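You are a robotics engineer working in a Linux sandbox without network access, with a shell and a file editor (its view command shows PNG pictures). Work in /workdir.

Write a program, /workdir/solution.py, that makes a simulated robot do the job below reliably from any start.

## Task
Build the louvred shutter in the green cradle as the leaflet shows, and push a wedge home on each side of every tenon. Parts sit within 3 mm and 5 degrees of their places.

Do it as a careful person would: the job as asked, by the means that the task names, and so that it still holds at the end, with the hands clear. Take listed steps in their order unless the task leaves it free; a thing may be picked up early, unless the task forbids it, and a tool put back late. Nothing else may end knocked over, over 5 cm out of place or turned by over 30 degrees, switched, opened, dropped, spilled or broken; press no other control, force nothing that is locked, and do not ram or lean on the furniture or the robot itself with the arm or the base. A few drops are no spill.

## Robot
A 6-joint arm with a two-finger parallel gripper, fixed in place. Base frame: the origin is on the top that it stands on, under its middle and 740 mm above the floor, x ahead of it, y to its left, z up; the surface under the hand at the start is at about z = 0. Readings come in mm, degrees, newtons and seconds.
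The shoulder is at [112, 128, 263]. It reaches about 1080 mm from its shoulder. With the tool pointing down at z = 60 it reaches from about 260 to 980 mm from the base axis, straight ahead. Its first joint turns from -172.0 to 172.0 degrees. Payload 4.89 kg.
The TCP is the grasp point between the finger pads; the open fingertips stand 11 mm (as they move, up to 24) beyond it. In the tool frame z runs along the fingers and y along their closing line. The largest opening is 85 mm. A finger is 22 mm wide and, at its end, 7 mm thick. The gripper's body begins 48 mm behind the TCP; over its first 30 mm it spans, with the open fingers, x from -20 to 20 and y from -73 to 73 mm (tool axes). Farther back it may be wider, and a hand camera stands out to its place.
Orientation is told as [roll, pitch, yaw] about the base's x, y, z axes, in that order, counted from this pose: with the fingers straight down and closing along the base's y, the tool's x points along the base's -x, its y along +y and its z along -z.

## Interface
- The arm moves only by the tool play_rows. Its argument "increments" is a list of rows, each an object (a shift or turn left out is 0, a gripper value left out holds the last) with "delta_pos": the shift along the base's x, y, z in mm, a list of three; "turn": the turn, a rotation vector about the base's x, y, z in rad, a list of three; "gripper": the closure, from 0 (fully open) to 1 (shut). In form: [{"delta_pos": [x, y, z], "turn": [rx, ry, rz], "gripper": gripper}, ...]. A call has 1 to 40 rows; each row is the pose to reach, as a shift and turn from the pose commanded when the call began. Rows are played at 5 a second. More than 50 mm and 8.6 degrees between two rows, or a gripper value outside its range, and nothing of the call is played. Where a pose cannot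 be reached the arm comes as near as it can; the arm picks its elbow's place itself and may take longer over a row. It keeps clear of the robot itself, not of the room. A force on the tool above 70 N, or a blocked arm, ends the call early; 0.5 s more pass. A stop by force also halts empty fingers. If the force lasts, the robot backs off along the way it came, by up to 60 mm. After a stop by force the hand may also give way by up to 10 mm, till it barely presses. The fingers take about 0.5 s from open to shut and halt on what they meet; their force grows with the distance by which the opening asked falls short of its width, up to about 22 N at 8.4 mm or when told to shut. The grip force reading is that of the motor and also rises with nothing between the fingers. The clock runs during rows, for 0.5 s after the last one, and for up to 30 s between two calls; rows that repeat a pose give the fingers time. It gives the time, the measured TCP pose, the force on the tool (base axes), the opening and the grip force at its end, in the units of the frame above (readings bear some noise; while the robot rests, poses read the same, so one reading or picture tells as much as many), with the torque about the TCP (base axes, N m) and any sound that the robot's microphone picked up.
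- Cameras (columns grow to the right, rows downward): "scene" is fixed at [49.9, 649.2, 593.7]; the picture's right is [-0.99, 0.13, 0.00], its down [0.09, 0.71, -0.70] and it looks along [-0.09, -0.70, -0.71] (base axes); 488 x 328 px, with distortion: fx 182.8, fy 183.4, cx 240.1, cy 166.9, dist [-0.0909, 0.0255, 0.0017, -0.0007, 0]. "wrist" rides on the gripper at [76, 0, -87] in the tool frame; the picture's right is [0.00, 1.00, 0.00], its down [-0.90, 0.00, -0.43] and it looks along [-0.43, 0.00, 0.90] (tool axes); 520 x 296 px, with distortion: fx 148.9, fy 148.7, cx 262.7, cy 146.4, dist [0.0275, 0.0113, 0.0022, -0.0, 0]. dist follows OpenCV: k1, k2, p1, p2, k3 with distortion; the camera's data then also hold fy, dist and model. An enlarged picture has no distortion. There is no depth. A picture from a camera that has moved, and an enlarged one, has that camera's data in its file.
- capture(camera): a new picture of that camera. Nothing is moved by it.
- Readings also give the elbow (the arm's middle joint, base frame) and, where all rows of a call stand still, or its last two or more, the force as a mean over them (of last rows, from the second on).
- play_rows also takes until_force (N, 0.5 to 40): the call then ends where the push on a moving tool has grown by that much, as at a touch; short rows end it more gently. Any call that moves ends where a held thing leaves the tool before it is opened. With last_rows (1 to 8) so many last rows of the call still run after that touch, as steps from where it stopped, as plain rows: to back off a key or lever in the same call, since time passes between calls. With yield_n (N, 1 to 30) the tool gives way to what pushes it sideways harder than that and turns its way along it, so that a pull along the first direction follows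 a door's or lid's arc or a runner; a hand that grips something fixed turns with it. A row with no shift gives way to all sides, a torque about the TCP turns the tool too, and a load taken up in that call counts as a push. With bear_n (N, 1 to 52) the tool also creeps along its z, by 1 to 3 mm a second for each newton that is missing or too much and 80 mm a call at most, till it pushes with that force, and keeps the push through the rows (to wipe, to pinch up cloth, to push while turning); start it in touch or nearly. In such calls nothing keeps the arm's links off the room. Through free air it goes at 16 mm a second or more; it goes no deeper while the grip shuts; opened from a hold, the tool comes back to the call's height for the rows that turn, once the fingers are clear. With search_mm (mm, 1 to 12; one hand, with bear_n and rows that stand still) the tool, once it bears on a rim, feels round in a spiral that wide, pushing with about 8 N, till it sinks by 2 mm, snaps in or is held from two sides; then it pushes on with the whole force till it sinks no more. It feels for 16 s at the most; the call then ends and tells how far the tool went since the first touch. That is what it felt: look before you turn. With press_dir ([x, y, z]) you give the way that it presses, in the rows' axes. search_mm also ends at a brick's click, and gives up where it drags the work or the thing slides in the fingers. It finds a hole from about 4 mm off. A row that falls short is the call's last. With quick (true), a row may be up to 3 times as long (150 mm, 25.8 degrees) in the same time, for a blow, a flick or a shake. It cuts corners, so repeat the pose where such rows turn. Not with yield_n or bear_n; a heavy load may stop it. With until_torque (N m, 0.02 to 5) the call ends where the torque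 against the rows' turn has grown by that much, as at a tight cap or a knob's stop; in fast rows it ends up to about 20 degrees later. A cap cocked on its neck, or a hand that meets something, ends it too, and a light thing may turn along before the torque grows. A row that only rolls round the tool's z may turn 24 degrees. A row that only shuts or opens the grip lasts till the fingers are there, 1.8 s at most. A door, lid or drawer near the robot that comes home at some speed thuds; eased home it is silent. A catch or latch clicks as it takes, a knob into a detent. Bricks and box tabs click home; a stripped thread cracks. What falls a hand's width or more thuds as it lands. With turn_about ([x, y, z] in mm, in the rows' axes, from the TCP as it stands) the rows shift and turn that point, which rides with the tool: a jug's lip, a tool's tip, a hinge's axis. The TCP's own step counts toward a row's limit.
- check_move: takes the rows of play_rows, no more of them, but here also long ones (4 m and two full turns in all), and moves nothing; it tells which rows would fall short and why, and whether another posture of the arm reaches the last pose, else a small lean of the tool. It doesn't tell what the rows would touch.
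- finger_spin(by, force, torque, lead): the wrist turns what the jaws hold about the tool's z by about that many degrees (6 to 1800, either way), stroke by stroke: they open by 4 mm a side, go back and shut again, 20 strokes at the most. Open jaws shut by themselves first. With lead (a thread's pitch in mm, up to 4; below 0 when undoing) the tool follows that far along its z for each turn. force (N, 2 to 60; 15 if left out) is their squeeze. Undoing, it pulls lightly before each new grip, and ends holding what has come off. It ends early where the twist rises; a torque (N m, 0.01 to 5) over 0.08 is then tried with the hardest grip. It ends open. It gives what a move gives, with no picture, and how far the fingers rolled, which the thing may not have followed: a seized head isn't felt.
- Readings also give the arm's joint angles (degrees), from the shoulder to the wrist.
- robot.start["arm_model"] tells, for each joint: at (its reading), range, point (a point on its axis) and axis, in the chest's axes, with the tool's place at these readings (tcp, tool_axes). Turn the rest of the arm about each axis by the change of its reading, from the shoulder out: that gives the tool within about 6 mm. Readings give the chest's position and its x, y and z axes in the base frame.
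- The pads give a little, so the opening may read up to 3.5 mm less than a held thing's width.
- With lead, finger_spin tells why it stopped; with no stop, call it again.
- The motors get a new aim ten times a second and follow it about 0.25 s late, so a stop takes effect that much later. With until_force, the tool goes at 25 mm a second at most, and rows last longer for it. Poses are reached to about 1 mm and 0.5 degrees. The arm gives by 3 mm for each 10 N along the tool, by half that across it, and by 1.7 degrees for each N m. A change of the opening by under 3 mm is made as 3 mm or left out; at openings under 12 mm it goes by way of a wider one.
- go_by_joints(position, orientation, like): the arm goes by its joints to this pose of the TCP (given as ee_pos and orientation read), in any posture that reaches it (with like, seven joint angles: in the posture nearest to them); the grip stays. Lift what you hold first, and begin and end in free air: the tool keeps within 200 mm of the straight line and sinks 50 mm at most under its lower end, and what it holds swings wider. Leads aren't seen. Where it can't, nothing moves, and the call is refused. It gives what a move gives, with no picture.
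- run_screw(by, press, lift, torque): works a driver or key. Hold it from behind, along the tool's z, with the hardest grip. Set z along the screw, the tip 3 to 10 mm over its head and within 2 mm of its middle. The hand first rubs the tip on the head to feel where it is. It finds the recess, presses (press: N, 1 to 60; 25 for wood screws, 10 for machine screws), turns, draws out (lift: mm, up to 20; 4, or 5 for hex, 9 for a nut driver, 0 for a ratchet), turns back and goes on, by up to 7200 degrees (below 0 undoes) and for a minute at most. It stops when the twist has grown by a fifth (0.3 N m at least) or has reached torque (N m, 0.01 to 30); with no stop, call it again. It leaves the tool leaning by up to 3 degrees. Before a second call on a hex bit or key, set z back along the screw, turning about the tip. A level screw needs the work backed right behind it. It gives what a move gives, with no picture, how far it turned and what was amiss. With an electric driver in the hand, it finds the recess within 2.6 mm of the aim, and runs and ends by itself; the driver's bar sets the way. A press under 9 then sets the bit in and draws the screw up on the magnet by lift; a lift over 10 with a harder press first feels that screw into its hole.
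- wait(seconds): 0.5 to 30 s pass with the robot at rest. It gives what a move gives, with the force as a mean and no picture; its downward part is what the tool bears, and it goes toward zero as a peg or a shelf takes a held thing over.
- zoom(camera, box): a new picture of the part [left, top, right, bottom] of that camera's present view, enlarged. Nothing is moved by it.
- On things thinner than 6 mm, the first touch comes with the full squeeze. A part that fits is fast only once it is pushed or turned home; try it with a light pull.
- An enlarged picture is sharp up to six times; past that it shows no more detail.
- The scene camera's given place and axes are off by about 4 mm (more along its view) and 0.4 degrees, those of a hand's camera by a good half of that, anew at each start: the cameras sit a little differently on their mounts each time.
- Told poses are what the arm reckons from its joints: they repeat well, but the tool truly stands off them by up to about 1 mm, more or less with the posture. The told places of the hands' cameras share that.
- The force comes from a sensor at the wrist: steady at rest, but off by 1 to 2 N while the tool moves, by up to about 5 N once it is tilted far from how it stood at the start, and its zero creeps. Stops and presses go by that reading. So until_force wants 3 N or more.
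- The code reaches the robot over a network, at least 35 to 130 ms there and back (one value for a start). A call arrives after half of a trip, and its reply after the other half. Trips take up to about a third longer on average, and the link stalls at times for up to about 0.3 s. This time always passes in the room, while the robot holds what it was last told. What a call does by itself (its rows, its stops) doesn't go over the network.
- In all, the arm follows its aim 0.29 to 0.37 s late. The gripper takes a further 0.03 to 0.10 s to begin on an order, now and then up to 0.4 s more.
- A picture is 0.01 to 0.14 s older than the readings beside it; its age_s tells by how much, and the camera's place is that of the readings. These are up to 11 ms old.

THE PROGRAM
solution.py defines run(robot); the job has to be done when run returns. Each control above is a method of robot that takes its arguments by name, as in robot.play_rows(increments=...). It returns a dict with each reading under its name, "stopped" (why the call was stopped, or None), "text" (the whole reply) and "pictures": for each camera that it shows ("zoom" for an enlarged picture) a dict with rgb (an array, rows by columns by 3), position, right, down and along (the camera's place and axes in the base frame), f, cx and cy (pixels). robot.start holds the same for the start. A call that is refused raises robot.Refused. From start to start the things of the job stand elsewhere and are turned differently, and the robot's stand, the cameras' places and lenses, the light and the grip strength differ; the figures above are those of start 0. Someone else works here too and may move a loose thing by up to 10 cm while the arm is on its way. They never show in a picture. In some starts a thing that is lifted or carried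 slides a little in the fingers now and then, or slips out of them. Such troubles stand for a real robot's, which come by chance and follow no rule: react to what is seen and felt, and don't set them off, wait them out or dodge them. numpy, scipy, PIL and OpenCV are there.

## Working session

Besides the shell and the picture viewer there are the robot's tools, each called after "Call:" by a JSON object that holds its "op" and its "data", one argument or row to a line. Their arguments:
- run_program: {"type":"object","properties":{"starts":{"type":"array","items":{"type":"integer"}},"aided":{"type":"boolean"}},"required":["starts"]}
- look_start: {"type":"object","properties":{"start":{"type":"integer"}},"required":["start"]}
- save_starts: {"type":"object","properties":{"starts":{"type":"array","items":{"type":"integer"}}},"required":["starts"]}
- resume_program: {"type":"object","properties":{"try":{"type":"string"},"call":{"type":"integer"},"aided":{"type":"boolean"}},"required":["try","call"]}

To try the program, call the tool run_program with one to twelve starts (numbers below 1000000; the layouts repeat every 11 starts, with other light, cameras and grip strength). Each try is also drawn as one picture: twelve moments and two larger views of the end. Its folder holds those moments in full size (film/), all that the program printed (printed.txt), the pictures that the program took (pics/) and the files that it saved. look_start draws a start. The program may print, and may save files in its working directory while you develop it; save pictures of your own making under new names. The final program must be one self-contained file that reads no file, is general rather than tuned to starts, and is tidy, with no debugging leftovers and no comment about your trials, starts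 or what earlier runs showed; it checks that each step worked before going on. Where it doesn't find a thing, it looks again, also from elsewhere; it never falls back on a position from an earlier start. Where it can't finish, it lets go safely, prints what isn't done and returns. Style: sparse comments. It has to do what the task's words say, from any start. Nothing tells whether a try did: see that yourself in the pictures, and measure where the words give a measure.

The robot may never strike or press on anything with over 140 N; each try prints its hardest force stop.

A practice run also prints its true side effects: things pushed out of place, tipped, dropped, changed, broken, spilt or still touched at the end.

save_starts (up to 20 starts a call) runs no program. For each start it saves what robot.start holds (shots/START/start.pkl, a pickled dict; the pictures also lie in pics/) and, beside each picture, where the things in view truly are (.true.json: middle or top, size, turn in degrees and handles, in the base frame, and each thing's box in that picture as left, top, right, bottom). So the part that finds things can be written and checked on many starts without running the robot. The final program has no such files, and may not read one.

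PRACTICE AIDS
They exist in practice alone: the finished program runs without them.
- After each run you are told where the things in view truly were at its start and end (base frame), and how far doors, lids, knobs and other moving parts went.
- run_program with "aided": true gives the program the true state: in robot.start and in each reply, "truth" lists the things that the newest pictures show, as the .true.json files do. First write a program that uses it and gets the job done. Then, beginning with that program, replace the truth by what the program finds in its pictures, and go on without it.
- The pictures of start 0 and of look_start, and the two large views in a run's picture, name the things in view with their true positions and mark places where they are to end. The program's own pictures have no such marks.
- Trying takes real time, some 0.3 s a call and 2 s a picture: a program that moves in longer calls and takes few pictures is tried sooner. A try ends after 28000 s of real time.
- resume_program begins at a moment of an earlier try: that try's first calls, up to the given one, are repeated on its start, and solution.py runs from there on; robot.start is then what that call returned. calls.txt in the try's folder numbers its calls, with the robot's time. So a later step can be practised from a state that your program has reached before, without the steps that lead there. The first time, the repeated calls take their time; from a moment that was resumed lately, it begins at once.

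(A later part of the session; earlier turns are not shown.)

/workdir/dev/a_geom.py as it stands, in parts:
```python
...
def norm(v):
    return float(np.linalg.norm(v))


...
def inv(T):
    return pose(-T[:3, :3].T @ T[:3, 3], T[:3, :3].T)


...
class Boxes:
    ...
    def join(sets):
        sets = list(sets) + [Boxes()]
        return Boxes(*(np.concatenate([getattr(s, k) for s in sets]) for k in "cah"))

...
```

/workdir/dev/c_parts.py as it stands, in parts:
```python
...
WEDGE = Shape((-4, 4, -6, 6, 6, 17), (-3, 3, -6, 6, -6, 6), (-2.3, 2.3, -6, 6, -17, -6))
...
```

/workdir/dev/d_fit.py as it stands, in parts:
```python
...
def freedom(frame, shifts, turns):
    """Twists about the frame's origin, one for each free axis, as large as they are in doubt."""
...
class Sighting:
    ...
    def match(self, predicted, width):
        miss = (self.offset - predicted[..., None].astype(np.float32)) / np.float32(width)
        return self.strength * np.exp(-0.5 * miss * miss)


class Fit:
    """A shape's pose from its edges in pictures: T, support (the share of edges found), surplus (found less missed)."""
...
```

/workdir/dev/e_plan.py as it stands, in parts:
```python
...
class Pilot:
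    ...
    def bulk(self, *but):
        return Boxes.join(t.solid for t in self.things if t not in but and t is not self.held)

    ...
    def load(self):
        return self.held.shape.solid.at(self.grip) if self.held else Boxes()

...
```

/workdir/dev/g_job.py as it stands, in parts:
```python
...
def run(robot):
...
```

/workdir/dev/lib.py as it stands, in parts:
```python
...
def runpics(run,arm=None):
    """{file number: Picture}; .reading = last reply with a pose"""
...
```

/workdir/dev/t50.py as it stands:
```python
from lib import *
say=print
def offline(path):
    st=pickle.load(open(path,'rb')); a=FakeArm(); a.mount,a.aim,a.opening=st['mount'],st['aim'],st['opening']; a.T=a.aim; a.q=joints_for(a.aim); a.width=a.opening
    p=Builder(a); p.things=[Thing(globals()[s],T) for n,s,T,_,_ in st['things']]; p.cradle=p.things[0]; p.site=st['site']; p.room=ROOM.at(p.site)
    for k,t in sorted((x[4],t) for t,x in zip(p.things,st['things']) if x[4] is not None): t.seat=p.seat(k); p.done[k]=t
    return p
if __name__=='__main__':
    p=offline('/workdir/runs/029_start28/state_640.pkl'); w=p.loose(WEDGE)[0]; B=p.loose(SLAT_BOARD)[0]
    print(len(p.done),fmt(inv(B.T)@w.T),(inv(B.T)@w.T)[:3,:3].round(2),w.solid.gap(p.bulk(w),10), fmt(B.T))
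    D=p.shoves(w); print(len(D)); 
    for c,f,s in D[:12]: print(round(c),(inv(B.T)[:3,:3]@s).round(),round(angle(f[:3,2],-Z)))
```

```bash
cd /workdir/dev; cat c_parts.py c_kit.py d_fit.py; cat e24.py sm.py
```

```text
def block(hx, hy, hz):
    return Shape((-hx, hx, -hy, hy, -hz, hz)).loft((-hz, hx, hy), (hz, hx, hy))


def cradle_shape():
    sides = list(itertools.product((-1, 1), repeat=2))
    shape = Shape((-173, 173, -75, 75, 0, PLATE), *[(s * 106, s * 171.5, t * 18, t * 33.3, PLATE, 31.3) for s, t in sides],
                  *[(s * 161.5, s * 171.5, -33, 33, PLATE, 31.3) for s in (-1, 1)])
    shape.plate(outline(-173, 173, -75, 75), PLATE)
    for s, (c, z) in itertools.product((-1, 1), ((0, 29.6), (1.8, 32))):
        half = [(172.5 - c, 34 - c), (105.3 + c, 34 - c), (105.3 + c, 17.6 + c), (160.8 + c, 17.6 + c)]
        shape.plate([(s * x, s * y) for x, y in half + [(x, -y) for x, y in half[::-1]]], z)
    return shape


def board_shape(racks, holes, hx, hy):
    shape = Shape((-125, 125, -165, 165, 0, BOARD), *[(x0, x1, -y, y, BOARD, RACK) for x0, x1, y in racks])
    for x0, x1, y in racks:
        shape.plate(outline(x0, x1, -y, y), RACK)
    return shape.plate(outline(-125, 125, -165, 165), BOARD).holes([level(x, y, RACK) for x, y in holes], hx, hy)


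def leaflet_shape():
    shape = Shape(*[(-211, 211, 25 * k, 195, 0, 44 * k) for k in range(1, 7)])
    slope = pose((0, 0, 2), rot(X, 60.3))
    shape.solid += Boxes.spans((-211, 211, -3, 305, -30, 0.5)).at(slope)
    return shape.holes([slope @ pose((0, 151.5, 0))], 210.5, 151.5, dark=False)


PLATE, BOARD, RACK = 14.0, 8.0, 22.0
MORTISES = (-138.0, 0.0, 138.0)
SLOTS = (-105.0, -81.0, -57.0, -33.0, 33.0, 57.0, 81.0, 105.0)
SLAT_PLACES = [(x, y) for x in (-70.0, -2.0) for y in (-120.0, -40.0, 40.0, 120.0)]
RAIL_PLACES = [(80.0, y) for y in (-110.0, 0.0, 110.0)]
WEDGE_PLACES = [(71.0, y) for y in range(-125, 126, 50)]

CRADLE, LEAFLET = cradle_shape(), leaflet_shape()
SLAT_BOARD = board_shape([(-97, 25, 144.5), (53, 89, 144)], WEDGE_PLACES, 6.2, 3.5)
STILE_BOARD = board_shape([(52, 108, 140)], RAIL_PLACES, 10.2, 6.2)
LOWER = block(160, 17, 15).holes([level(x, 0, 15) for x in MORTISES], 10.15, 6.25)
LOWER.holes([level(x, 0, 15, 45) for x in SLOTS], 16.15, 3.7)
UPPER = block(160, 17, 15).holes([level(x, 0, 15) for x in MORTISES], 17.65, 6.3)
UPPER.holes([level(x, 0, -15, 45) @ pose(R=rot(X, 180)) for x in SLOTS], 16.15, 3.7)
STILES = (LOWER, UPPER)
SLAT = Shape((-16, 16, -3.5, 3.5, -55.5, 55.5))
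SLAT.loft((-55.5, 15, 2.5), (-54.5, 16, 3.5), (54.5, 16, 3.5), (55.5, 15, 2.5))
RAIL = Shape((-18, 18, -17, 17, -53.5, 36.5), (-10, 10, -6, 6, -66.5, 66.5))
RAIL.loft((-66.5, 9, 5), (-65.5, 10, 6), (-53.5, 10, 6)).loft((-53.5, 18, 17), (36.5, 18, 17))
RAIL.loft((36.5, 10, 6), (64.7, 10, 6), (66.3, 8.5, 4.5))
WEDGE = Shape((-4, 4, -6, 6, 6, 17), (-3, 3, -6, 6, -6, 6), (-2.3, 2.3, -6, 6, -17, -6))
WEDGE.loft((-17, 2.2, 5.8), (17, 4.65, 5.8))
SLAT.turns = [np.eye(4), pose(R=rot(Y, 180))]
LOWER.rests = UPPER.rests = [pose(15 * Z, rot(X, roll)) for roll in (0, 180)]
for _side in (1, -1):
    LOWER.rests += [pose(17 * Z, rot(X, 90 * _side)), pose(160 * Z, rot(Y, 90 * _side))]
    SLAT.rests += [pose(3.5 * Z, rot(X, 90 * _side))]
    RAIL.rests += [pose(17 * Z, rot(X, 90 * _side)), pose(18 * Z, rot(Y, 90 * _side))]
    WEDGE.rests += [pose(5.8 * Z, rot(X, 90 * _side)), pose(3.4 * Z, rot(Y, 85.9 * _side))]
WEDGE.leans = [pose(13 * Z, rot(axis, slant)) for axis in (X, Y) for slant in (45, -45)]
BOARDS = {SLAT_BOARD: (SLAT, [level(x, y, BOARD + 55.5) for x, y in SLAT_PLACES]),
          STILE_BOARD: (RAIL, [level(x, y, RACK + 53.5) for x, y in RAIL_PLACES])}
KIT = {LOWER: 1, UPPER: 1, RAIL: 3, SLAT: 8, WEDGE: 6}
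NAMES = {LOWER: "lower stile", UPPER: "upper stile", RAIL: "rail", SLAT: "slat", WEDGE: "wedge"}


class Grasp:
    """A way to hold a part: the tool's pose in its frame, with the fingers leaning about their closing line.

    A skewed grasp comes in askew, for parts at the end of the arm's reach."""

    def __init__(self, closing, width, tip, lean, cost, skew=0.0, length=Z, up=Z):
        along = rot(closing, lean) @ -up
        self.width, self.skew, self.cost = width, skew, cost + abs(lean) / 2 + 3 * abs(skew)
        self.tool = pose(tip - tip_reach(width) * along, np.array([cross(closing, along), closing, along]).T)
        self.pads = pose(tip - 8 * along, np.array([cross(closing, up), closing, up]).T)
        self.pick = turned(self.tool, rot(length, skew), self.pads[:3, 3])
        self.lean = lean


def pinches(closing, width, points, bite, leans, cost=0.0, skews=(0,), length=Z):
    """Grasps whose fingertips reach by the bite past one of the points."""
    return [Grasp(s * closing, width, point + bite * rot(s * closing, lean) @ -Z, lean, cost + 3 * k, skew, length)
            for k, point in enumerate(points) for lean in leans for s in (1, -1) for skew in skews]


def low_tip(closing, lean, up, down):
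    """Where the fingertips' middle is, from the corner of theirs that is farthest down."""
    edge = cross(closing, rot(closing, lean) @ up)
    return -11 * edge * np.sign(round(edge @ down, 6))


def nips(closing, width, heights, reach):
    """Grasps for a thin part that lies flat: the pads' low corners reach that far past its axis."""
    grasps = []
    for z, s, lean in itertools.product(heights, (1, -1), both(38, 45, 52, 62, 72, 90, 110, 130)):
        down = unit(rot(s * closing, lean) @ -Z * (1, 1, 0))
        tip = z * Z + reach * down + low_tip(s * closing, lean, Z, down)
        grasps.append(Grasp(s * closing, width, tip, lean, 8 + heights[0] - z))
    return grasps


def tenon_grasps(closing, width, shoulder):
    """Grasps by a tenon, with the fingers just clear of its shoulder."""
    out = np.sign(shoulder)
    return [Grasp(s * closing, width, (shoulder + out * (2 + 11 * np.sin(np.radians(abs(slant))))) * Z
                  + 5 * rot(s * closing, slant) @ -Z * out * (1, 1, 0), slant, 70, up=out * Z)
            for s in (1, -1) for slant in both(35, 50, 65, 90)]


def spans(width, rest):
    """Grasps from end to end, to take a lying part out of a narrow place."""
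    up, reach = rest[2, :3], rest[2, 3] - 1.3
    length = unit(Z - up * up[2])
    ways = [(0, side) for side in [0] + both(3, 5.5, 8)] + [(lean, 0) for lean in both(12, 20, 28, 35, 42, 50)]
    return [Grasp(s * length, width, side * cross(length, up) - reach * up + low_tip(s * length, lean, up, -up),
                  lean, 60 + 2 * abs(side), up=up) for s in (1, -1) for lean, side in ways]


def both(*values):
    return [s * v for v in values for s in (1, -1)]


LEANS = [0] + both(12, 25, 38, 45, 52)
SKEWS = [0] + both(6, 12, 17)
LOWER.grasps = UPPER.grasps = pinches(Y, 34, [(x, 0, 3) for x in (0, 14, -14)], 11, LEANS[:5], 0, SKEWS, X)
# These take a stile that has rolled over, and take it anew once it stands on its end.
LOWER.grasps += [Grasp(s * cross(X, up), width, 2 * up + 8 * rot(s * cross(X, up), lean) @ -up, lean, 60, up=up)
                 for up, width in ((Z, 34), (-Z, 34), (Y, 30), (-Y, 30)) for s in (1, -1)
                 for lean in (-15, 0, 15, 33, 39)]
SLAT.grasps = pinches(X, 32, [(0, y, 44) for y in (0, 4, -4, 7, -7)], 9, LEANS[:7]) + nips(X, 32, (46, 20), 2.2)
for _closing, _width in ((Y, 34), (X, 36)):
    RAIL.grasps += pinches(_closing, _width, [(0, 0, 24)], 10, LEANS, _width - 34)
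    RAIL.grasps += pinches(_closing, _width, [(0, 0, -6)], 8, both(65, 78, 90, 102, 115, 130), 0, SKEWS)
for _shoulder in (-53.5, 36.5):
    RAIL.grasps += tenon_grasps(X, 20, _shoulder) + tenon_grasps(Y, 12, _shoulder)
WEDGE.grasps = (pinches(Y, 11.6, [(0, 0, 11)], 4, LEANS) + pinches(X, 8.6, [(0, 0, 11)], 4, LEANS, 25)
                + nips(Y, 11.6, (12, 9), 3.0) + nips(X, 8.6, (12,), 4.5))
for _rest in WEDGE.rests[1:]:
    WEDGE.grasps += spans(34, _rest)


# ---------------------------------------------------------------- the kit


class Shape:
    """A thing's bulk (boxes), the edges by which it is recognised, and the ways to hold it."""

    def __init__(self, *spans):
        self.solid = Boxes.spans(*spans)
        self.edges = np.zeros((0, 5, 3))
        self.turns, self.leans, self.grasps, self.hulls = [np.eye(4)], [], [], []
        self.foot = vec(0, 0, self.solid.corners()[..., 2].min(initial=0))
        self.rests, self.size = [pose(-self.foot)], np.abs(self.solid.corners()).max(initial=0)

    def add(self, T, a, b, one, two, dark=(0, 0, 0)):
        """An edge from a to b between two faces (their normals); dark points into a hole."""
        edge = np.vstack([apply(T, [a, b]), np.array([one, two, dark], float) @ T[:3, :3].T])
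        self.edges = np.concatenate([self.edges, edge[None]])

    def loft(self, *rings):
        """A body through rectangles (z, half x, half y), from the lowest up."""
        loops = [ring(hx, hy, z) for z, hx, hy in rings]
        self.hulls.append(np.vstack(loops))
        T, faces = np.eye(4), [[-Z] * 4]
        for low, high in zip(loops, loops[1:]):
            faces.append([unit(cross(low[k] - low[k - 1], high[k] - low[k])) for k in range(4)])
            if low[0, 2] != high[0, 2]:
                for k in range(4):
                    self.add(T, low[k - 1], high[k - 1], faces[-1][k - 1], faces[-1][k])
        faces.append([Z] * 4)
        for loop, below, above in zip(loops, faces, faces[1:]):
            for k in range(4):
                self.add(T, loop[k - 1], loop[k], below[k], above[k])
        return self

    def holes(self, places, hx, hy, dark=True):
        for T in places:
            loop = ring(hx, hy, 0)
            for k in range(4):
                self.add(T, loop[k - 1], loop[k], Z, Z, -unit(loop[k - 1] + loop[k]) * dark)
        return self

    def include(self, other, T):
        self.solid += other.solid.at(T)
        edges = other.edges @ T[:3, :3].T
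        edges[:, :2] += T[:3, 3]
        self.edges = np.concatenate([self.edges, edges])
        return self

    def plate(self, outline, z):
        """The upper edges of an upright body with this outline (anticlockwise)."""
        loop = [vec(x, y, z) for x, y in outline]
        for k in range(len(loop)):
            self.add(np.eye(4), loop[k - 1], loop[k], Z, unit(cross(loop[k] - loop[k - 1], Z)))
        return self


def ring(hx, hy, z):
    return np.array([(hx, hy, z), (-hx, hy, z), (-hx, -hy, z), (hx, -hy, z)], float)


def outline(x0, x1, y0, y1):
    return [(x1, y1), (x0, y1), (x0, y0), (x1, y0)]


# ---------------------------------------------------------------- fitting shapes to pictures


def freedom(frame, shifts, turns):
    """Twists about the frame's origin, one for each free axis, as large as they are in doubt."""
    twists = [np.r_[s * frame[:3, k], 0, 0, 0] for k, s in enumerate(shifts) if s]
    for k, s in enumerate(turns):
        if s:
            w = np.radians(s) * frame[:3, k]
            twists.append(np.r_[cross(frame[:3, 3], w), w])
    return np.array(twists).reshape(-1, 6)


def resting(T, shift, turn, rise=0.0, tip=0.0):
    return freedom(pose(T[:3, 3]), (shift, shift, rise), (tip, tip, turn))


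def twisted(T, twist):
    v, w = twist[:3], twist[3:]
    return pose(T[:3, 3] + v + cross(w, T[:3, 3]), exp_rot(w) @ T[:3, :3])


def edge_points(shape, T, picture, others):
    """Visible points along the shape's edges, with their edge's direction and number."""
    edges = shape.edges
    a, b = apply(T, edges[:, 0]), apply(T, edges[:, 1])
    sight = picture.eye - (a + b) / 2
    distance = np.linalg.norm(sight, axis=1)
    facing = np.einsum("nij,nj->ni", edges[:, 2:4] @ T[:3, :3].T, sight / distance[:, None])
    pixels = np.linalg.norm(picture.project(a)[0] - picture.project(b)[0], axis=1)
    counts = np.where((facing.max(1) > 0.04) & (pixels > 5), np.clip(pixels / 7, 1, 40), 0).astype(int)
    which = np.repeat(np.arange(len(edges)), counts)
    share = np.concatenate([(np.arange(n) + 0.8) / (n + 0.6) for n in counts])
    points = a[which] + (b - a)[which] * share[:, None]
    seen = picture.holds(points, 4)
    seen[seen] = ~(shape.solid.grown(-0.4).at(T) + others + picture.hand.grown(1.5)).hide(picture.eye, points[seen])
    which = which[seen]
    along = (b - a)[which] / np.linalg.norm(b - a, axis=1)[which, None]
    return points[seen], along, edges[which, 4] @ T[:3, :3].T, which


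class Sighting:
    """The contrast steps that a picture shows across a shape's predicted edges."""

    def __init__(self, shape, T, picture, others, twists, spread):
        points, along, dark, which = edge_points(shape, T, picture, others)
        self.count = len(points)
        if not self.count:
            return
        camera = picture.camera
        pixels, depth = picture.project(points)
        tangent = picture.project(points + 0.1 * along)[0] - pixels
        tangent /= np.maximum(np.linalg.norm(tangent, axis=1, keepdims=True), 1e-9)
        self.normal = normal = np.c_[-tangent[:, 1], tangent[:, 0]]
        local = np.c_[normal * picture.f, -((pixels - picture.centre) * normal).sum(1)] / depth[:, None]
        slope = local @ camera[:3, :3].T
        self.by_twist = np.c_[slope, np.cross(points, slope)] @ twists.T
        self.by_mount = -np.c_[local, np.cross(apply(inv(camera), points), local)]
        self.scale = picture.f / depth
        self.weight = np.minimum(1.0, 5.0 / np.bincount(which)[which])
        self.points, self.pixels, self.which = points, pixels, which

        reach = int(np.clip(spread * np.linalg.norm(self.by_twist, axis=1).max() + 5, 6, 70))
        steps = np.arange(-reach, reach + 0.1, 0.5)
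        if "smooth" not in picture.cache:
            picture.cache["smooth"] = cv2.GaussianBlur(picture.rgb.astype(np.float32), (0, 0), 0.6)
        profile = 0
        for side in (-1.5, 0, 1.5):
            at = ((pixels + side * tangent)[:, None] + normal[:, None] * steps[:, None]).astype(np.float32)
            profile = profile + cv2.remap(picture.cache["smooth"], at[..., 0], at[..., 1], cv2.INTER_CUBIC,
                                          borderMode=cv2.BORDER_REPLICATE) / 3
        change = 2 * ndimage.gaussian_filter1d(profile, 1.4, axis=1, order=1, mode="nearest")
        size = np.linalg.norm(change, axis=2)
        darker = -np.sign(change.sum(2))
        strength = size / (size + 4 + 0.04 * profile.mean(2))
        strength[darker * np.sign((slope * dark).sum(1))[:, None] < 0] = 0
        left, middle, right = size[:, :-2], size[:, 1:-1], size[:, 2:]
        strength = np.where((middle > left) & (middle >= right), strength[:, 1:-1], 0) ** 2
        offset = steps[1:-1] + 0.25 * (left - right) / np.minimum(left - 2 * middle + right, -1e-6)
        best = np.argsort(-strength, axis=1)[:, :3 + reach // 8]
        self.offset, self.strength, self.darker = (np.take_along_axis(v, best, 1).astype(np.float32)
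                                                   for v in (offset, strength, darker[:, 1:-1]))

    def match(self, predicted, width):
        miss = (self.offset - predicted[..., None].astype(np.float32)) / np.float32(width)
        return self.strength * np.exp(-0.5 * miss * miss)


class Fit:
    """A shape's pose from its edges in pictures: T, support (the share of edges found), surplus (found less missed)."""

    MOUNT_DOUBT = np.r_[2.5, 2.5, 4.0, np.radians([0.25] * 3)]

    def __init__(self, shape, T, pictures, twists, others=Boxes(), search=True, calibrate=False):
        self.T, self.support, self.surplus, self.count = T, 0.0, 0.0, 0
        moved = np.zeros(len(twists) + 6 * calibrate)
        for stage in range(0 if search else 1, 4):
            seen = [Sighting(shape, self.T, p, others, twists, (2.5, 0.7, 0.0, 0.0)[stage]) for p in pictures]
            self.seen = seen = [s for s in seen if s.count]
            self.count = sum(s.count for s in seen)
            if self.count < 6:
                self.support = 0.0
                return
            slopes = [np.c_[s.by_twist, s.by_mount * self.MOUNT_DOUBT] if calibrate else s.by_twist for s in seen]
            step = self.settle(seen, slopes, moved, stage) if stage else self.search(seen, slopes)
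            moved = moved + step
            if calibrate:
                change = step[-6:] * self.MOUNT_DOUBT
                pictures[0].arm.mount = pictures[0].arm.mount @ pose(change[:3], exp_rot(change[3:]))
            self.T = twisted(T, moved[:len(twists)] @ twists)

    @staticmethod
    def search(seen, slopes):
        """The step within the doubt that brings most edges onto contrast."""
        random, count = np.random.default_rng(0), slopes[0].shape[1]
        doubt = max(np.sqrt((J ** 2).sum(1).mean()) for J in slopes)
        trials, size = np.vstack([np.zeros(count), 1.2 * random.normal(size=(900, count))]), 0.3
        for _ in range(7):
            width = max(1.2, 0.8 * size * doubt)
            score = sum(s.match(trials @ J.T, width).max(2) @ np.sqrt(s.weight) for s, J in zip(seen, slopes))
            trials = trials[np.argsort(-score * (1 - 0.012 * (trials ** 2).sum(1)))[:20]]
            best = trials[0]
            trials = np.vstack([trials, np.repeat(trials, 15, 0) + size * random.normal(size=(300, count))])
            size *= 0.68
        return best

    def settle(self, seen, slopes, moved, stage):
        """Least squares on the nearest steps. Each picture may be a little bloated and shifted."""
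        first = len(moved)
        known = np.r_[moved, np.zeros(3 * len(seen))]
        x = np.zeros_like(known)
        for width in ((3.0, 2.2, 1.6), (1.8, 1.3, 1.0), (1.3, 1.0, 0.9, 0.9))[stage - 1]:
            lhs, rhs, found, total = np.eye(len(x)), -known, 0.0, 0.0
            for k, (s, slope) in enumerate(zip(seen, slopes)):
                J = np.c_[slope, np.zeros((s.count, 3 * len(seen)))]
                if len(seen) > 1:
                    J[:, first + 3 * k:first + 3 * k + 2] = 0.25 * s.normal * s.scale[:, None]
                match = s.match(J @ x, width + 0.3)
                pick = np.arange(s.count), match.argmax(1)
                J[:, first + 3 * k + 2] = 0.4 * s.darker[pick]
                s.miss = s.offset[pick] - J @ x
                match = s.strength[pick] * np.exp(-0.5 * (s.miss / width) ** 2)
                s.trust = match / (match + 0.12)
                w = s.weight * s.trust * np.sqrt(s.strength[pick]) / 0.5 ** 2
                lhs, rhs = lhs + J.T @ (J * w[:, None]), rhs + J.T @ (w * s.offset[pick])
                found, total = found + np.sqrt(s.weight) @ s.trust, total + np.sqrt(s.weight).sum()
            x = np.linalg.solve(lhs, rhs)
        self.support, self.surplus = found / total, 2 * found - total
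        return x[:first]


def run(robot):
    p=load_state(robot,'/workdir/runs/048_start127/state_606.pkl'); a=p.arm; a.aim=a.T.copy(); a.opening=a.width
    w=p.loose(WEDGE)[0]; w.T=shifted(w.T,vec(-54,50,0)); w.sure=False
    try: p.assemble()
    except Trouble as e: print('Stopped',e)
    print(p.undone())
# compact summary of runs' notes: one token per handling
import sys,re,glob
for pat in sys.argv[1:]:
  for d in sorted(glob.glob(f'/workdir/runs/{pat}')):
    out=[]; cur=None
    for l in open(d+'/notes.txt'):
        l=l.strip()
        if l.startswith('== grasp'):
            m=re.match(r'== grasp (\w)\w* ?\w* \[(.*?)\] (\S+) (\S+) (\S+) (\S+) .* to \[(.*?)\] call (\d+)',l)
            z=float(m[7].split()[2]); odd=float(m[3])>20
            out.append(m[1]+(f"({m[4]}{'s'+m[5] if m[5]!='0' else ''},w{m[6]},z{z:.0f}@{m[8]})" if odd else '')); 
        elif l.startswith('rim') : out[-1]+='.'
        elif l.startswith('== drag'): out.append('DRAG@'+l.split()[-1])
        elif l.startswith('!!'): out.append('<'+re.sub(r"Trouble|Lost|[()']|None|stopped in.*|the |call ",'',l[3:]).strip()+'>')
        elif l.startswith('after'):
            s=float(l.split()[-2])
            if s<.5: out[-1]+=f'a{s}'
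        elif l.startswith('retouch'): out.append('R'+l.split()[1][2:])
        elif l.startswith('cradle'): out.append('cal%.2f'%float(re.search(r'\] (0\.\d+)',l)[1]))
    print(d.split('/')[-1],' '.join(out))
```

```bash
cd /workdir; python3 dev/sm.py '050*' '047*' '048*' | cut -c1-420; grep -n "grasp\|held\|base\|rim\|!!" runs/050_start127/notes.txt | cut -c1-150 | head -60
```

```text
050_start127 w(-45s0.0,w11.6,z170@6).......... <wedge does not go in 93>.......... w(-38s0.0,w11.6,z170@180). R-0.6 R-0.8 R-0.8 R-0.9 R-0.9 R-0.9
047_start116 cal0.77 l. s. s. s. s. s. s. s. s. r.. r. r. u. w. w. w. w. w. DRAG@518 w(130s0.0,w11.6,z3@534) w(38s0.0,w11.6,z28@555).. w. R-0.8 R-0.5 R-0.7 R-0.7 R-0.7 R-0.9
047_start117 cal0.81 l. s. s. s. s. s. s. s. s. r <rail is not in fingers 268> <rail is not recognised 282> r. r. r(-90,w36,z17@356) r(-35s0.0,w20,z98@375). u. w(-45,w8.6,z170@466). w. w. w. w. w. R-1.0 R-1.0 R-0.9 R-1.2 R-1.1 R-0.8
047_start118 cal0.79 l. s. s. s. s. s. s. s. s. r. r. r(-90,w36,z17@311) r(-38,w36,z66@330) r. u. w. w.. w. w. w(72s0.0,w11.6,z3@536) w(45s0.0,w11.6,z170@557). w(0s0.0,w34,z3@579) w(52s0.0,w11.6,z28@600). w. R-0.6 R-0.8 R-0.5 R-0.4 R-0.3 R-0.2
047_start119 cal0.80 l. s. s. s. s. s. s. s. s. r. r. r. u.. <wedge is not where it was seen 400> w. w. w. w. w. w. R-0.7 R-0.6 R-1.0 R-0.6 R-1.0 R-0.9
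047_start120 cal0.80 l. s. s. s. s. s. s. s. s. r. r. r. u. w. w. w. w. w. w(-110s0.0,w11.6,z3@515) w(-38s0.0,w11.6,z170@536). R-0.6 R-0.5 R-0.7 R-0.6 R-0.7 R-0.6
047_start121 cal0.78 l.... s. s. s. s. s. s. s. s. r. r. r. u. R0.1 w. w. w. w. w. w. R-0.8 R-1.0 R-0.4 R-0.5 R-0.5 R-0.4
048_start122 cal0.77 l. s. s. s. s. s. s. s. s.. r. r. r(-102,w34,z18@334) r(-38,w34,z98@353). u. w(38s0.0,w8.6,z170@439). w. w. w. w. DRAG@547 w(-110s0.0,w11.6,z3@559) w(-45s0.0,w11.6,z170@581)... R-2.0 R-1.6 R-1.7 R-1.6 R-1.6 R-1.6
048_start123 cal0.80 l <way was cut short 49> <lower stile is not in fingers 49> l. s. s. s. s. s. s. s. s. r. r. r. u. w. w.... w. w. w. w(-110s0.0,w11.6,z3@558) w(-52s0.0,w11.6,z28@579).......... <wedge does not go in 674>.......... w(-38s0.0,w11.6,z170@773). R-1.5 R-1.7 R-1.1 R-1.2 R-1.3 R-1.3
048_start124 cal0.78 l. s. s. s. s. s. s. s. s. r. r. r(90s0.0,w20,z17@310) r(-35s0.0,w20,z98@330). u. <wedge is not where it was seen 416> w. w. w. w. w. w. R-1.0 R-1.4 R-0.8 R-0.9 R-0.8 R-0.7
048_start125 cal0.79 l. s. s. s. s. s. s. s. s. r. r. r(-102,w36,z17@327) r(-35s0.0,w20,z98@346). u(-12s6,w34,z149@379). w(-25,w11.6,z170@437).. w. w. w. w. w. R-0.4 R-0.5 R-0.7 R-0.6 R-0.7 R-0.6
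048_start126 cal0.80 l. s <no free way 74>. s <slat is not in fingers 95> s(12,w32,z86@109) <way was cut short 117> <slat is not in fingers 117> s. s. s. s. s. s <slat is not in fingers 264> s(38s0.0,w32,z86@282). s. s(90s0.0,w32,z4@330) s(-45s0.0,w32,z86@349). r. r. r. u. <wedge is not where it was seen 504> w(45s0.0,w11.6,z170@544). w. w. w. w. w. R-0.3 R-0.3 R-0.0 R-0.0 R-0.2 R0.1
048_start127 cal0.78 l. s. s. s. s. s. s <way was cut short 198> <slat is not in fingers 198> s. s. s(-72s0.0,w32,z4@263) s(45s0.0,w32,z63@282). s. r. r. r. u.. <wedge is not where it was seen 484> w. w. w. w. w. DRAG@607 DRAG@624 DRAG@639 <wedge cannot be reached 652> <wedge cannot be reached 674> <wedge cannot be reached 696> <wedge is not recognised 718> <wedge is not recognised 738> <wedge is not recognised 759> 
048_start128 cal0.78 l. s. s. s. s. s. s. s. s. r. r. r(-90,w36,z17@328) r(-35s0.0,w20,z98@347). u. w(38s0.0,w8.6,z170@435). w. w. w. w. w. R-0.2 R0.0 R-0.3 R-0.2 R-0.2 R-0.4
048_start129 cal0.74 l <way was cut short 50> <lower stile is not in fingers 50> <lower stile is not where it was seen 83> <lower stile is not where it was seen 116> <lower stile is not where it was seen 150> <lower stile is not where it was seen 183> <lower stile is not where it was seen 326> <lower stile is not where it was seen 469> <lower stile is not where it was seen 501> <lower stile is not recognised 641> <EN
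048_start130 cal0.79 l. s. s. s. s. s. s. s. s. r. r. r. u. w. w. w. w. w. w. R-1.1 R-1.2 R-1.3 R-1.3 R-1.6 R-1.5
048_start131 cal0.80 l. s. s. s. s. s. s. s. s. r. r. r. u. w. w. w. w. w. w(-110s0.0,w11.6,z3@517) w(-38s0.0,w11.6,z170@538). R-0.4 R-0.5 R-0.4 R-0.6 R-0.3 R-0.4
048_start132 cal0.76 l. s. s. s. s. s. s. s. s. r. r. r. u. w. w.... w. w. w. w. R-1.3 R-1.1 R-0.6 R-0.7 R-0.7 R-0.7
3:== grasp wedge [208. -33.  11.] 52.8 -45 0.0 11.6 [-10.   0.  10.] to [520.  26. 170.] call 6
9:  held [-2.7 -0.6 -0. ][-0.3 -0.8 0.2] 0.66 22 slid [ 1.3 -0.6 -1.2][-0.6 1.4 0.2] 0.83
10:  base [-0.8 -0.3 0. ][ 0. 0. -0.1] 0.85 41
14:    rim h=-0.8 t 1154 aim-p [0. 0. 0.] F [0.3 1.3 0.8] w 11.6 stopped in row 7: the force on the tool  
15:  held [-3.8 -0.2 -0. ][-0.6 -0.3 0. ] 0.72 25 slid [-0.9 -0.3 -0.5][-0.4 2.1 0. ] 0.84
16:  base [-0.5 -0.2 0.2][ 0. 0. -0.1] 0.85 42
19:    rim h=1.7 t 1163 aim-p [0. 0. 0.] F [0.3 0.8 0.8] w 11.6 stopped in row 4: the force on the tool  
20:  held [ 6.6 0.1 -0. ][-0.4 2.2 0. ] 0.78 23 slid [ 4.3 0.1 -0.7][-0.3 -0.7 0.1] 0.82
21:  base [-0.8 -0.1 0. ][ 0. 0. -0.] 0.85 43
25:    rim h=-1.8 t 1174 aim-p [0. 0. 0.] F [0.3 1.4 0.6] w 11.6 stopped in row 6: the force on the tool  
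26:  held [ 0.4 0.3 -0. ][-0. 2.5 0. ] 0.82 23 slid [ 0.7 0.3 -0.9][-0. -0.8 0. ] 0.84
27:  base [-0.8 -0.3 0.1][ 0. 0. -0.] 0.85 41
31:    rim h=-0.6 t 1184 aim-p [0. 0. 0.] F [0.3 1.5 0.8] w 11.6 stopped in row 7: the force on the tool  
32:  held [-1.2 0.3 -0. ][ 0.1 -0.1 -0. ] 0.7 23 slid [-5.2 0.3 -0.9][ 0. 6.4 -0.1] 0.66
33:  base [-0.5 -0.1 0.1][ 0. 0. -0.1] 0.85 44
36:    rim h=-1.2 t 1193 aim-p [0. 0. 0.] F [-0.1  1.7  0.7] w 11.6 stopped in row 6: the force on the tool  
37:  held [-4.1 0.5 -0. ][-0.1 0.9 0.1] 0.78 20 slid [ 1.3 0.5 -1.1][ 0.2 -1.5 -0. ] 0.84
38:  base [-0.6 -0.2 0.2][ 0. 0. -0.] 0.85 43
41:    rim h=-2.5 t 1202 aim-p [0. 0. 0.] F [0.7 1.1 0.3] w 11.6 stopped in row 8: the force on the tool  
42:  held [-3.1 -0.1 -0. ][ 0.2 -0.1 -0.1] 0.63 23 slid [-0.4 -0. -1.2][-0. 0.1 -0. ] 0.84
43:  base [-0.6 -0.2 0.1][ 0. 0. -0.] 0.84 43
49:    rim h=0.4 t 1216 aim-p [0. 0. 0.] F [0.1 0.8 0.9] w 11.6 stopped in row 5: the force on the tool  
50:  held [-3.1 -0.1 -0. ][ 0.2 -0. -0. ] 0.66 23 slid [-0.5 -0. -1.1][ 0. 0.3 -0. ] 0.84
51:  base [-0.8 -0.3 0.2][ 0. 0. -0.1] 0.85 42
57:    rim h=0.2 t 1228 aim-p [0. 0. 0.] F [0.  1.3 0.9] w 11.6 stopped in row 5: the force on the tool  
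58:  held [-3.1 -0.1 -0. ][ 0.3 -0.3 -0.1] 0.63 23 slid [-0.3 -0. -1.2][ 0.1 0.1 -0.1] 0.85
59:  base [-0.7 -0.2 0.1][ 0. 0. -0.1] 0.85 42
61:    rim h=-3.3 t 1236 aim-p [0. 0. 0.] F [0.8 1.3 0.6] w 11.6 stopped in row 8: the force on the tool  
62:  held [-4.2 0. -0. ][ 0. 0.5 -0. ] 0.58 23 slid [ 0.4 0.1 -2.4][ 0. -0.3 -0. ] 0.85
63:  base [-0.9 -0.2 0.2][ 0. 0. -0.] 0.85 43
65:    rim h=-1.8 t 1244 aim-p [0. 0. 0.] F [0.3 0.9 0.2] w 11.6 stopped in row 7: the force on the tool  
66:!! Trouble('the wedge does not go in') call 93 None
67:  held [-1.2 0.1 -0. ][ 0.1 0.4 -0.1] 0.71 22 slid [ 1.4 0.2 -3. ][ 0.1 -6.8 0. ] 0.87
68:  base [ 1.3 0.9 -2.9][ 0. 0. -0.3] 0.55 77
71:    rim h=1.3 t 1257 aim-p [0. 0. 0.] F [0.  0.1 0. ] w 11.6 stopped in row 4: the force on the tool  
72:  held [ 4.3 0.1 -0. ][ 0.1 1.2 -0.1] 0.81 22 slid [3.1 0.1 0.4][ 0.1 2.2 -0.1] 0.87
73:  base [ 1.3 1.1 -3.1][ 0. 0. -0.2] 0.57 77
76:    rim h=-1.0 t 1266 aim-p [0. 0. 0.] F [0.4 1.  0. ] w 11.6 stopped in row 6: the force on the tool  
77:  held [ 5.1 0. -0. ][-0.1 1.2 -0. ] 0.81 22 slid [3.6 0. 0.1][-0.1 1.1 -0. ] 0.87
78:  base [ 1.5 0.8 -3. ][ 0. 0. -0.2] 0.56 77
80:    rim h=0.7 t 1274 aim-p [0. 0. 0.] F [0.2 0.6 0.4] w 11.6 stopped in row 4: the force on the tool  
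81:  held [ 5.3 0.1 -0. ][-0.2 1.3 -0. ] 0.81 23 slid [ 3.8 -0. -2.3][ 0. -7.4 -0. ] 0.87
82:  base [ 1.3 0.9 -3. ][ 0. 0. -0.3] 0.55 77
85:    rim h=-0.4 t 1282 aim-p [0. 0. 0.] F [ 0.4  0.6 -0.6] w 11.6 stopped in row 5: the force on the tool  
86:  held [ 4.7 0.2 -0. ][-0.1 0.9 0. ] 0.78 22 slid [ 3.1 0.1 -2.1][ 0. -7.3 0. ] 0.87
87:  base [ 1.2 0.8 -3. ][ 0. 0. -0.3] 0.54 78
91:    rim h=1.1 t 1292 aim-p [0. 0. 0.] F [0.2 0.5 0.4] w 11.6 stopped in row 4: the force on the tool  
92:  held [ 1.2 -0.1 -0. ][ 0. -0.8 -0. ] 0.8 22 slid [ 0.7 -0.1 1.3][ 0. 3.5 -0.1] 0.87
93:  base [ 1.4 0.9 -2.9][ 0. 0. -0.1] 0.56 77
97:    rim h=-1.0 t 1303 aim-p [0. 0. 0.] F [0.1 0.5 0.5] w 11.6 stopped in row 6: the force on the tool  
98:  held [ 1.2 -0.1 -0. ][-0. -0.8 -0. ] 0.78 22 slid [ 0.6 -0.1 1.3][ 0. 3.3 -0.1] 0.87
99:  base [ 1. 0.8 -2.6][ 0. 0. -0.2] 0.56 77
103:    rim h=0.1 t 1313 aim-p [0. 0. 0.] F [0.5 0.9 0.2] w 11.6 stopped in row 5: the force on the tool  
104:  held [ 1.1 0. -0. ][ 0. -0.9 -0. ] 0.79 22 slid [-1.2 -0. -1.5][ 0.1 -8.2 -0.1] 0.87
105:  base [ 1.4 0.9 -3. ][ 0. 0. -0.3] 0.55 77
108:    rim h=-0.2 t 1322 aim-p [0. 0. 0.] F [1.  0.6 0.1] w 11.6 stopped in row 5: the force on the tool  
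109:  held [ 1.2 0. -0. ][ 0. -0.9 -0. ] 0.81 22 slid [ 0.6 -0. 1.4][ 0. 3.7 -0. ] 0.86
110:  base [ 1.2 1. -3.1][ 0. 0. -0.3] 0.54 78
114:    rim h=0.4 t 1332 aim-p [0. 0. 0.] F [0.8 0.6 0.7] w 11.6 stopped in row 5: the force on the tool  
115:  held [ 1.3 -0. -0. ][ 0. -1.1 -0.1] 0.81 22 slid [ 0.6 -0.1 1.5][ 0. 3.9 -0.1] 0.87
```

```bash
cd /workdir/dev; cat t65.py; grep -n "def lies\|def rolled" -A4 e_plan.py d_find.py e_scout.py | head -30; sed -n 1,60p lib.py
```

```text
from t50 import *
import sys
from multiprocessing import Pool
np.set_printoptions(precision=1,suppress=True,linewidth=200)
def one(run):
    sts=sorted(glob.glob(f'/workdir/runs/{run}/state_*.pkl'),key=lambda f:int(f.split('_')[-1][:-4]))
    p=next(q for q in map(offline,sts) if 12 in q.done); P=runpics(run,p.arm); out=[]; last=None
    for n,pic in P.items():
        r=pic.reading
        if not(7<r['gripper_width']<13 and r['grip_force']>8): continue
        B=p.loose(SLAT_BOARD); tip=pic.tool[:3,3]
        seats=[p.seat(k) for k in range(13,19)]+[Seat(B,level(x,y,BOARD+20,90),11) for x,y in WEDGE_PLACES]
        seat=min(seats,key=lambda s:norm(s.T[:3,3]+50*Z-tip-15*pic.tool[:3,2]))
        if norm(seat.T[:3,3]+50*Z-tip)>35: continue
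        eye=pic.eye-seat.T[:3,3]-seat.depth*Z+17*Z; el=90-angle(pic.eye-apply(seat.T,vec(0,0,-6)),Z)
        if el>50 or (last and abs(last-el)<1.5 and n%3): continue
        last=el; res=[]
        for z in (0,1,2):
            f=Fit(seat.base.shape,seat.base.T,[pic],freedom(seat.T,(1,1,z),(0,0,.2)),p.bulk(seat.base)+WEDGE.solid.at(shifted(seat.T,41*Z)))
            res.append(f"{(inv(seat.T)@f.T@seat.local)[:3,3]} {f.support:.2f}")
        out.append(f"{run[-3:]} {n} {'rack' if seat.base is B[0] else 'stile'} el{el:.0f} "+' | '.join(res))
    return out[:7]
for o in Pool(2).map(one,['048_start123','047_start116','047_start118','048_start122','048_start126','048_start131']): print('\n'.join(o))
e_plan.py:30:    def lies(self):
e_plan.py-31-        return abs(self.length[2]) < 0.7
e_plan.py-32-
e_plan.py-33-    @property
e_plan.py:34:    def rolled(self):
e_plan.py-35-        return self.shape in STILES and self.lies and self.T[2, 2] < 0.7
e_plan.py-36-
e_plan.py-37-
e_plan.py-38-class Pilot:
# offline helper: from lib import *
import sys,os; sys.path.insert(0,'/workdir/dev')
from dbg import *
for _f in ('a_geom','b_arm','c_kit','c_parts','d_fit','d_find','e_plan','e_scout','f_hand','g_job'):
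    if os.path.exists(f'/workdir/dev/{_f}.py'): exec(compile(open(f'/workdir/dev/{_f}.py').read(),f'/workdir/dev/{_f}.py','exec'))
class FakeArm:
    def __init__(s): s.mount=np.eye(4); s.width=85.; s.q=np.array([0,0,90,90,90,0.])
def loadpic(path,arm):
    d=json.load(open(path+'.json')); d['rgb']=np.array(Image.open(path+'.png').convert('RGB'))
    return Picture(d,arm)
def runpics(run,arm=None):
    """{file number: Picture}; .reading = last reply with a pose"""
    arm=arm or FakeArm(); L=pickle.load(open(f'/workdir/runs/{run}/log.pkl','rb')); out={}
    files=[f[:-4] for f in sorted(glob.glob(f'/workdir/runs/{run}/pics/*.png'),key=lambda f:int(os.path.basename(f).split('_')[0])) if not os.path.basename(f).startswith('000')]
    last=None
    for k,(name,kw,r) in enumerate(L):
        if isinstance(r,str): continue
        if 'gripper_width' in r: arm.width=max(0,r['gripper_width']); last=r; arm.q=np.array(r['joint angles'])[[0,1,3,4,5,6]]
        if name in('capture','zoom') and files:
            f=files.pop(0); n=int(os.path.basename(f).split('_')[0])
            out[n]=loadpic(f,None if kw.get('camera')=='scene' else arm); out[n].reading=last; out[n].truth=r.get('truth')
    return out
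def reading_pose(r):
    ro,pi,ya=r['orientation']; return pose(r['ee_pos'],rot(Z,ya)@rot(Y,pi)@rot(X,ro)@DOWN)
if os.path.exists('/workdir/pics/m.png'): os.remove('/workdir/pics/m.png')
def show(pic,items=(),s=2,fit=None,text=None):
    im=cv2.resize(pic.rgb,None,fx=s,fy=s,interpolation=cv2.INTER_CUBIC)
    for it in items:
        shape,T=it[:2]; col=it[2] if len(it)>2 else (0,255,0)
        P=edge_points(shape,T,pic,it[3] if len(it)>3 else Boxes())[0]
        for uv in (pic.project(P)[0]+.5)*s-.5: cv2.circle(im,tuple(np.round(uv*8).astype(int)),7,col,-1,cv2.LINE_AA,3)
    if text: cv2.putText(im,text,(4,14),0,.5,(255,255,0),1,cv2.LINE_AA)
    return im
def fmt(T): return f"{np.round(T[:3,3],2)} rv{np.degrees(log_rot(T[:3,:3])).round(2)}"
def rect(pic,F,xr,yr,k=4,grid=10):
    """rectified view in the xy plane of frame F"""
    gx,gy=np.meshgrid(np.arange(xr[0],xr[1],1/k),np.arange(yr[1],yr[0],-1/k))
    uv=pic.project(apply(F,np.dstack([gx,gy,0*gx])))[0].astype(np.float32)
    im=cv2.remap(pic.rgb,uv[...,0],uv[...,1],cv2.INTER_CUBIC)
    if grid:
        for x in range(int(np.ceil(xr[0]/grid))*grid,xr[1],grid):
            for y in range(int(np.ceil((yr[0]+1)/grid))*grid,yr[1],grid):
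                cv2.circle(im,(int((x-xr[0])*k),int((yr[1]-y)*k)),2 if x%(5*grid)==0 and y%(5*grid)==0 else 0,(255,0,255) if x and y else (0,255,255),-1)
    return im
```

```bash
cd /workdir/dev; cat > t69.py <<'EOF'
from t50 import *
import sys,re
from multiprocessing import Pool
np.set_printoptions(precision=1,suppress=True,linewidth=200)
def one(run):
    out=[]
    sts=sorted(glob.glob(f'/workdir/runs/{run}/state_*.pkl'),key=lambda f:int(f.split('_')[-1][:-4]))
    p=offline(sts[-1]); P=runpics(run,p.arm)
    L=pickle.load(open(f'/workdir/runs/{run}/log.pkl','rb')); calls=[k for k,(n,_,r) in enumerate(L) if n in('capture','zoom') and not isinstance(r,str)]
    P=dict(zip(calls,list(P.values())))
    G=[re.match(r'== grasp wedge \[(.*?)\] (\S+) (\S+) (\S+) (\S+) \[(.*?)\] to \[(.*?)\] call (\d+)',l) for l in open(f'/workdir/runs/{run}/notes.txt')]
    G=[m for m in G if m]
    for i,m in enumerate(G):
        z=float(m[1].split()[2]); tz=float(m[7].split()[2])
        if z>18 and z<60 or tz<10: continue
        pads=np.array(m[6].split(),float)
        g=min((g for g in WEDGE.grasps if g.lean==int(m[3]) and g.width==float(m[5])),key=lambda g:norm(g.pads[:3,3]-pads))
        a,b=int(m[8]),int(G[i+1][8]) if i+1<len(G) else 10**6; n=0
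        for c,pic in P.items():
            r=pic.reading
            if not(a<c<b and 7<r['gripper_width']<13 and r['grip_force']>8): continue
            n+=1
            if n>3: break
            T=pic.tool@inv(g.tool); pd=T@g.pads; res=[]
            for sh in ((1.3,1,0),(0.5,1,1.3),(0.8,1,1.0)):
                f=Fit(WEDGE,T,[pic],freedom(pd,sh,(0.5,0.6,0.7)),p.bulk())
                res.append(f"{(inv(pd)@f.T@inv(T)@pd)[:3,3]} {f.support:.2f}")
            out.append(f"{run[:3]}/{run[-3:]} c{c} L{g.lean} w{g.width} z{z:.0f} "+' | '.join(res))
    return out
runs=[os.path.basename(r) for r in sorted(glob.glob('/workdir/runs/04[4-9]*')+glob.glob('/workdir/runs/050*')) if glob.glob(r+'/state_*') and os.path.exists(r+'/log.pkl')]
for o in Pool(2).map(one,runs):
    if o: print('\n'.join(o))
EOF
OMP_NUM_THREADS=1 timeout 550 python3 t69.py 2>&1 | tail -50
```

```text
047/117 c475 L-45 w8.6 z17 [-2.8 -0.3 -0. ] 0.82 | [-0.7 -0.3 -0.6] 0.81 | [-1.3 -0.3 -0.4] 0.81
047/117 c494 L25 w11.6 z17 [-0.2 -0.   0. ] 0.72 | [-0.2 -0.  -0.2] 0.72 | [-0.2 -0.  -0.1] 0.72
047/117 c581 L0 w11.6 z17 [ 0.2  0.1 -0. ] 0.82 | [-0.1  0.1  0.6] 0.82 | [-0.1  0.1  0.6] 0.82
047/118 c451 L12 w11.6 z17 [ 0.2 -0.   0. ] 0.74 | [-0.3  0.   0.8] 0.85 | [-0.3 -0.   0.8] 0.85
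047/118 c473 L-12 w11.6 z16 [ 0.7  0.4 -0. ] 0.86 | [-0.4  0.4  1. ] 0.87 | [-0.5  0.4  1.1] 0.87
047/118 c481 L-12 w11.6 z16 [ 0.6  0.4 -0. ] 0.86 | [-0.4  0.4  1. ] 0.87 | [-0.5  0.4  1.1] 0.87
047/118 c568 L45 w11.6 z3 [ 1.   0.4 -0. ] 0.81 | [1.1 0.4 0.8] 0.82 | [1.2 0.4 0.8] 0.82
047/118 c612 L52 w11.6 z4 [ 0.3  0.3 -0. ] 0.81 | [0.5 0.4 0.7] 0.82 | [0.5 0.4 0.7] 0.82
047/119 c464 L0 w11.6 z17 [-0.6  0.7 -0. ] 0.73 | [-0.2  0.7 -0.5] 0.73 | [-0.4  0.7 -0.3] 0.73
047/119 c524 L0 w11.6 z17 [-0.5  0.7 -0. ] 0.86 | [-0.2  0.6 -0.4] 0.86 | [-0.3  0.6 -0.3] 0.86
047/119 c547 L0 w11.6 z17 [-0.3  0.3 -0. ] 0.77 | [ 0.2  0.1 -0.6] 0.78 | [-0.   0.3 -0.4] 0.78
047/120 c417 L12 w11.6 z17 [ 0.4  0.  -0. ] 0.82 | [0.2 0.  0.5] 0.82 | [0.2 0.  0.4] 0.82
047/120 c460 L0 w11.6 z17 [ 0.6 -0.3 -0. ] 0.83 | [ 0.4 -0.3  0.2] 0.83 | [ 0.7 -0.3 -0.1] 0.83
047/120 c548 L-38 w11.6 z3 [-1.9 -0.3 -0. ] 0.84 | [-0.6 -0.3 -0.4] 0.85 | [-0.9 -0.3 -0.4] 0.85
047/121 c527 L0 w11.6 z17 [-0.1  0.1 -0. ] 0.79 | [ 0.1  0.1 -0.3] 0.79 | [ 0.1  0.1 -0.3] 0.79
048/122 c448 L38 w8.6 z17 [ 0.1  0.6 -0. ] 0.79 | [-0.3  0.4 -2.1] 0.81 | [-0.2  0.4 -1.9] 0.81
048/122 c533 L0 w11.6 z17 [ 0.3  0.1 -0. ] 0.80 | [0.2 0.1 0.1] 0.80 | [0.2 0.1 0. ] 0.80
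048/122 c592 L-45 w11.6 z4 [-5.6  0.4 -0. ] 0.64 | [-1.4  0.4 -0.7] 0.82 | [-1.9  0.4 -0.7] 0.82
048/122 c600 L-45 w11.6 z4 [-1.1  0.4 -0. ] 0.50 | [-1.5  0.4 -1.7] 0.81 | [-2.1  0.4 -1.7] 0.81
048/122 c610 L-45 w11.6 z4 [-0.5  0.4 -0. ] 0.48 | [-1.6  0.5 -1.9] 0.81 | [-2.2  0.4 -1.8] 0.82
048/123 c435 L25 w11.6 z17 [-0.7 -0.  -0. ] 0.85 | [-0.5 -0.  -0.7] 0.85 | [-0.6 -0.  -0.4] 0.85
048/123 c521 L0 w11.6 z17 [-0.5  0.6 -0. ] 0.85 | [-0.3  0.6 -0.2] 0.85 | [-0.5  0.6  0. ] 0.85
048/123 c590 L-52 w11.6 z4 [-2.4  0.5 -0. ] 0.86 | [-0.9  0.5 -0.1] 0.85 | [-1.7  0.5 -0. ] 0.85
048/123 c600 L-52 w11.6 z4 [-2.2  0.5 -0. ] 0.86 | [-0.8  0.5 -0. ] 0.85 | [-1.5  0.5 -0. ] 0.86
048/123 c606 L-52 w11.6 z4 [-2.2  0.5 -0. ] 0.86 | [-0.8  0.5 -0. ] 0.85 | [-1.5  0.5 -0. ] 0.86
048/123 c784 L-38 w11.6 z3 [-1.2  0.5 -0. ] 0.75 | [-1.   0.4  0.2] 0.77 | [-1.4  0.5  0.2] 0.77
048/124 c507 L12 w11.6 z17 [-0.2 -0.  -0. ] 0.83 | [-0.2  0.   0.1] 0.83 | [-0.3  0.   0.2] 0.83
048/124 c528 L12 w11.6 z17 [ 0.1  0.  -0. ] 0.86 | [-0.   0.   0.3] 0.86 | [0.  0.  0.3] 0.86
048/124 c610 L0 w11.6 z17 [ 0.4  0.  -0. ] 0.82 | [0.3 0.  0.1] 0.82 | [ 0.5  0.1 -0.1] 0.82
048/125 c476 L38 w11.6 z17 [-0.3  0.   0. ] 0.75 | [ 0.3 -0.   3.8] 0.79 | [ 0.3 -0.   2.7] 0.80
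048/125 c516 L0 w11.6 z17 [ 0.   0.3 -0. ] 0.82 | [ 0.   0.3 -0. ] 0.82 | [ 0.   0.3 -0. ] 0.82
048/126 c555 L45 w11.6 z4 [ 1.4  0.3 -0. ] 0.84 | [ 1.3  0.4 -0.5] 0.84 | [ 1.3  0.3 -0.2] 0.84
048/126 c576 L-12 w11.6 z16 [ 0.1  0.4 -0. ] 0.87 | [-0.3  0.4  0.5] 0.87 | [-0.5  0.4  0.6] 0.87
048/126 c597 L0 w11.6 z17 [ 0.2  0.1 -0. ] 0.85 | [0.  0.1 0.2] 0.85 | [0.1 0.1 0.1] 0.85
048/126 c665 L0 w11.6 z17 [ 0.1  0.2 -0. ] 0.76 | [-0.   0.2  0.1] 0.76 | [-0.   0.2  0.1] 0.76
048/127 c517 L25 w11.6 z17 [-0.2  0.  -0. ] 0.70 | [-0.2  0.  -0.2] 0.71 | [-0.2  0.  -0.1] 0.70
048/128 c443 L38 w8.6 z17 [ 0.9  0.7 -0. ] 0.80 | [ 0.9  0.8 -0.1] 0.80 | [0.9 0.8 0. ] 0.80
048/128 c463 L25 w11.6 z16 [-0.1  0.  -0. ] 0.62 | [-0.2 -0.   0.8] 0.60 | [-0.1 -0.   0.4] 0.63
048/128 c508 L0 w11.6 z17 [ 0.   0.4 -0. ] 0.84 | [-0.   0.4  0. ] 0.84 | [-0.   0.4  0. ] 0.84
048/130 c416 L0 w11.6 z17 [ 0.2  0.2 -0. ] 0.66 | [0.  0.2 0.3] 0.67 | [0.1 0.2 0.2] 0.67
048/130 c458 L0 w11.6 z17 [-0.2  0.2 -0. ] 0.84 | [-0.1  0.2 -0.1] 0.84 | [-0.1  0.2 -0.1] 0.84
048/130 c480 L0 w11.6 z16 [ 0.1  0.1 -0. ] 0.80 | [-0.   0.   0.2] 0.80 | [-0.   0.   0.2] 0.80
048/131 c419 L12 w11.6 z16 [ 0. -0. -0.] 0.75 | [-0.4  0.   1.1] 0.78 | [-0.4  0.   1.1] 0.78
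048/131 c461 L0 w11.6 z17 [ 0.1 -0.5 -0. ] 0.82 | [ 0.2 -0.4 -0.1] 0.82 | [ 0.3 -0.4 -0.3] 0.83
048/131 c550 L-38 w11.6 z3 [-0.9 -0.  -0. ] 0.82 | [-0.6 -0.  -0. ] 0.82 | [-0.9 -0.   0. ] 0.83
048/132 c521 L0 w11.6 z16 [ 0.   0.2 -0. ] 0.82 | [ 0.2  0.2 -0.2] 0.83 | [ 0.2  0.2 -0.3] 0.83
050/127 c17 L-45 w11.6 z11 [-2.3 -0.6 -0. ] 0.65 | [ 0.9 -0.6 -0.9] 0.72 | [ 2.  -0.5 -1. ] 0.77
050/127 c25 L-45 w11.6 z11 [-3.5 -0.2 -0. ] 0.72 | [ 0.2 -0.3 -0.6] 0.81 | [ 0.3 -0.3 -0.6] 0.81
050/127 c32 L-45 w11.6 z11 [-1.1 -0.3 -0. ] 0.61 | [ 1.6 -0.3 -0.9] 0.71 | [ 2.9 -0.3 -1.1] 0.77
050/127 c191 L-38 w11.6 z4 [-2.7 -0.3 -0. ] 0.81 | [-0.3 -0.3 -0.7] 0.83 | [-0.5 -0.3 -0.7] 0.83
```

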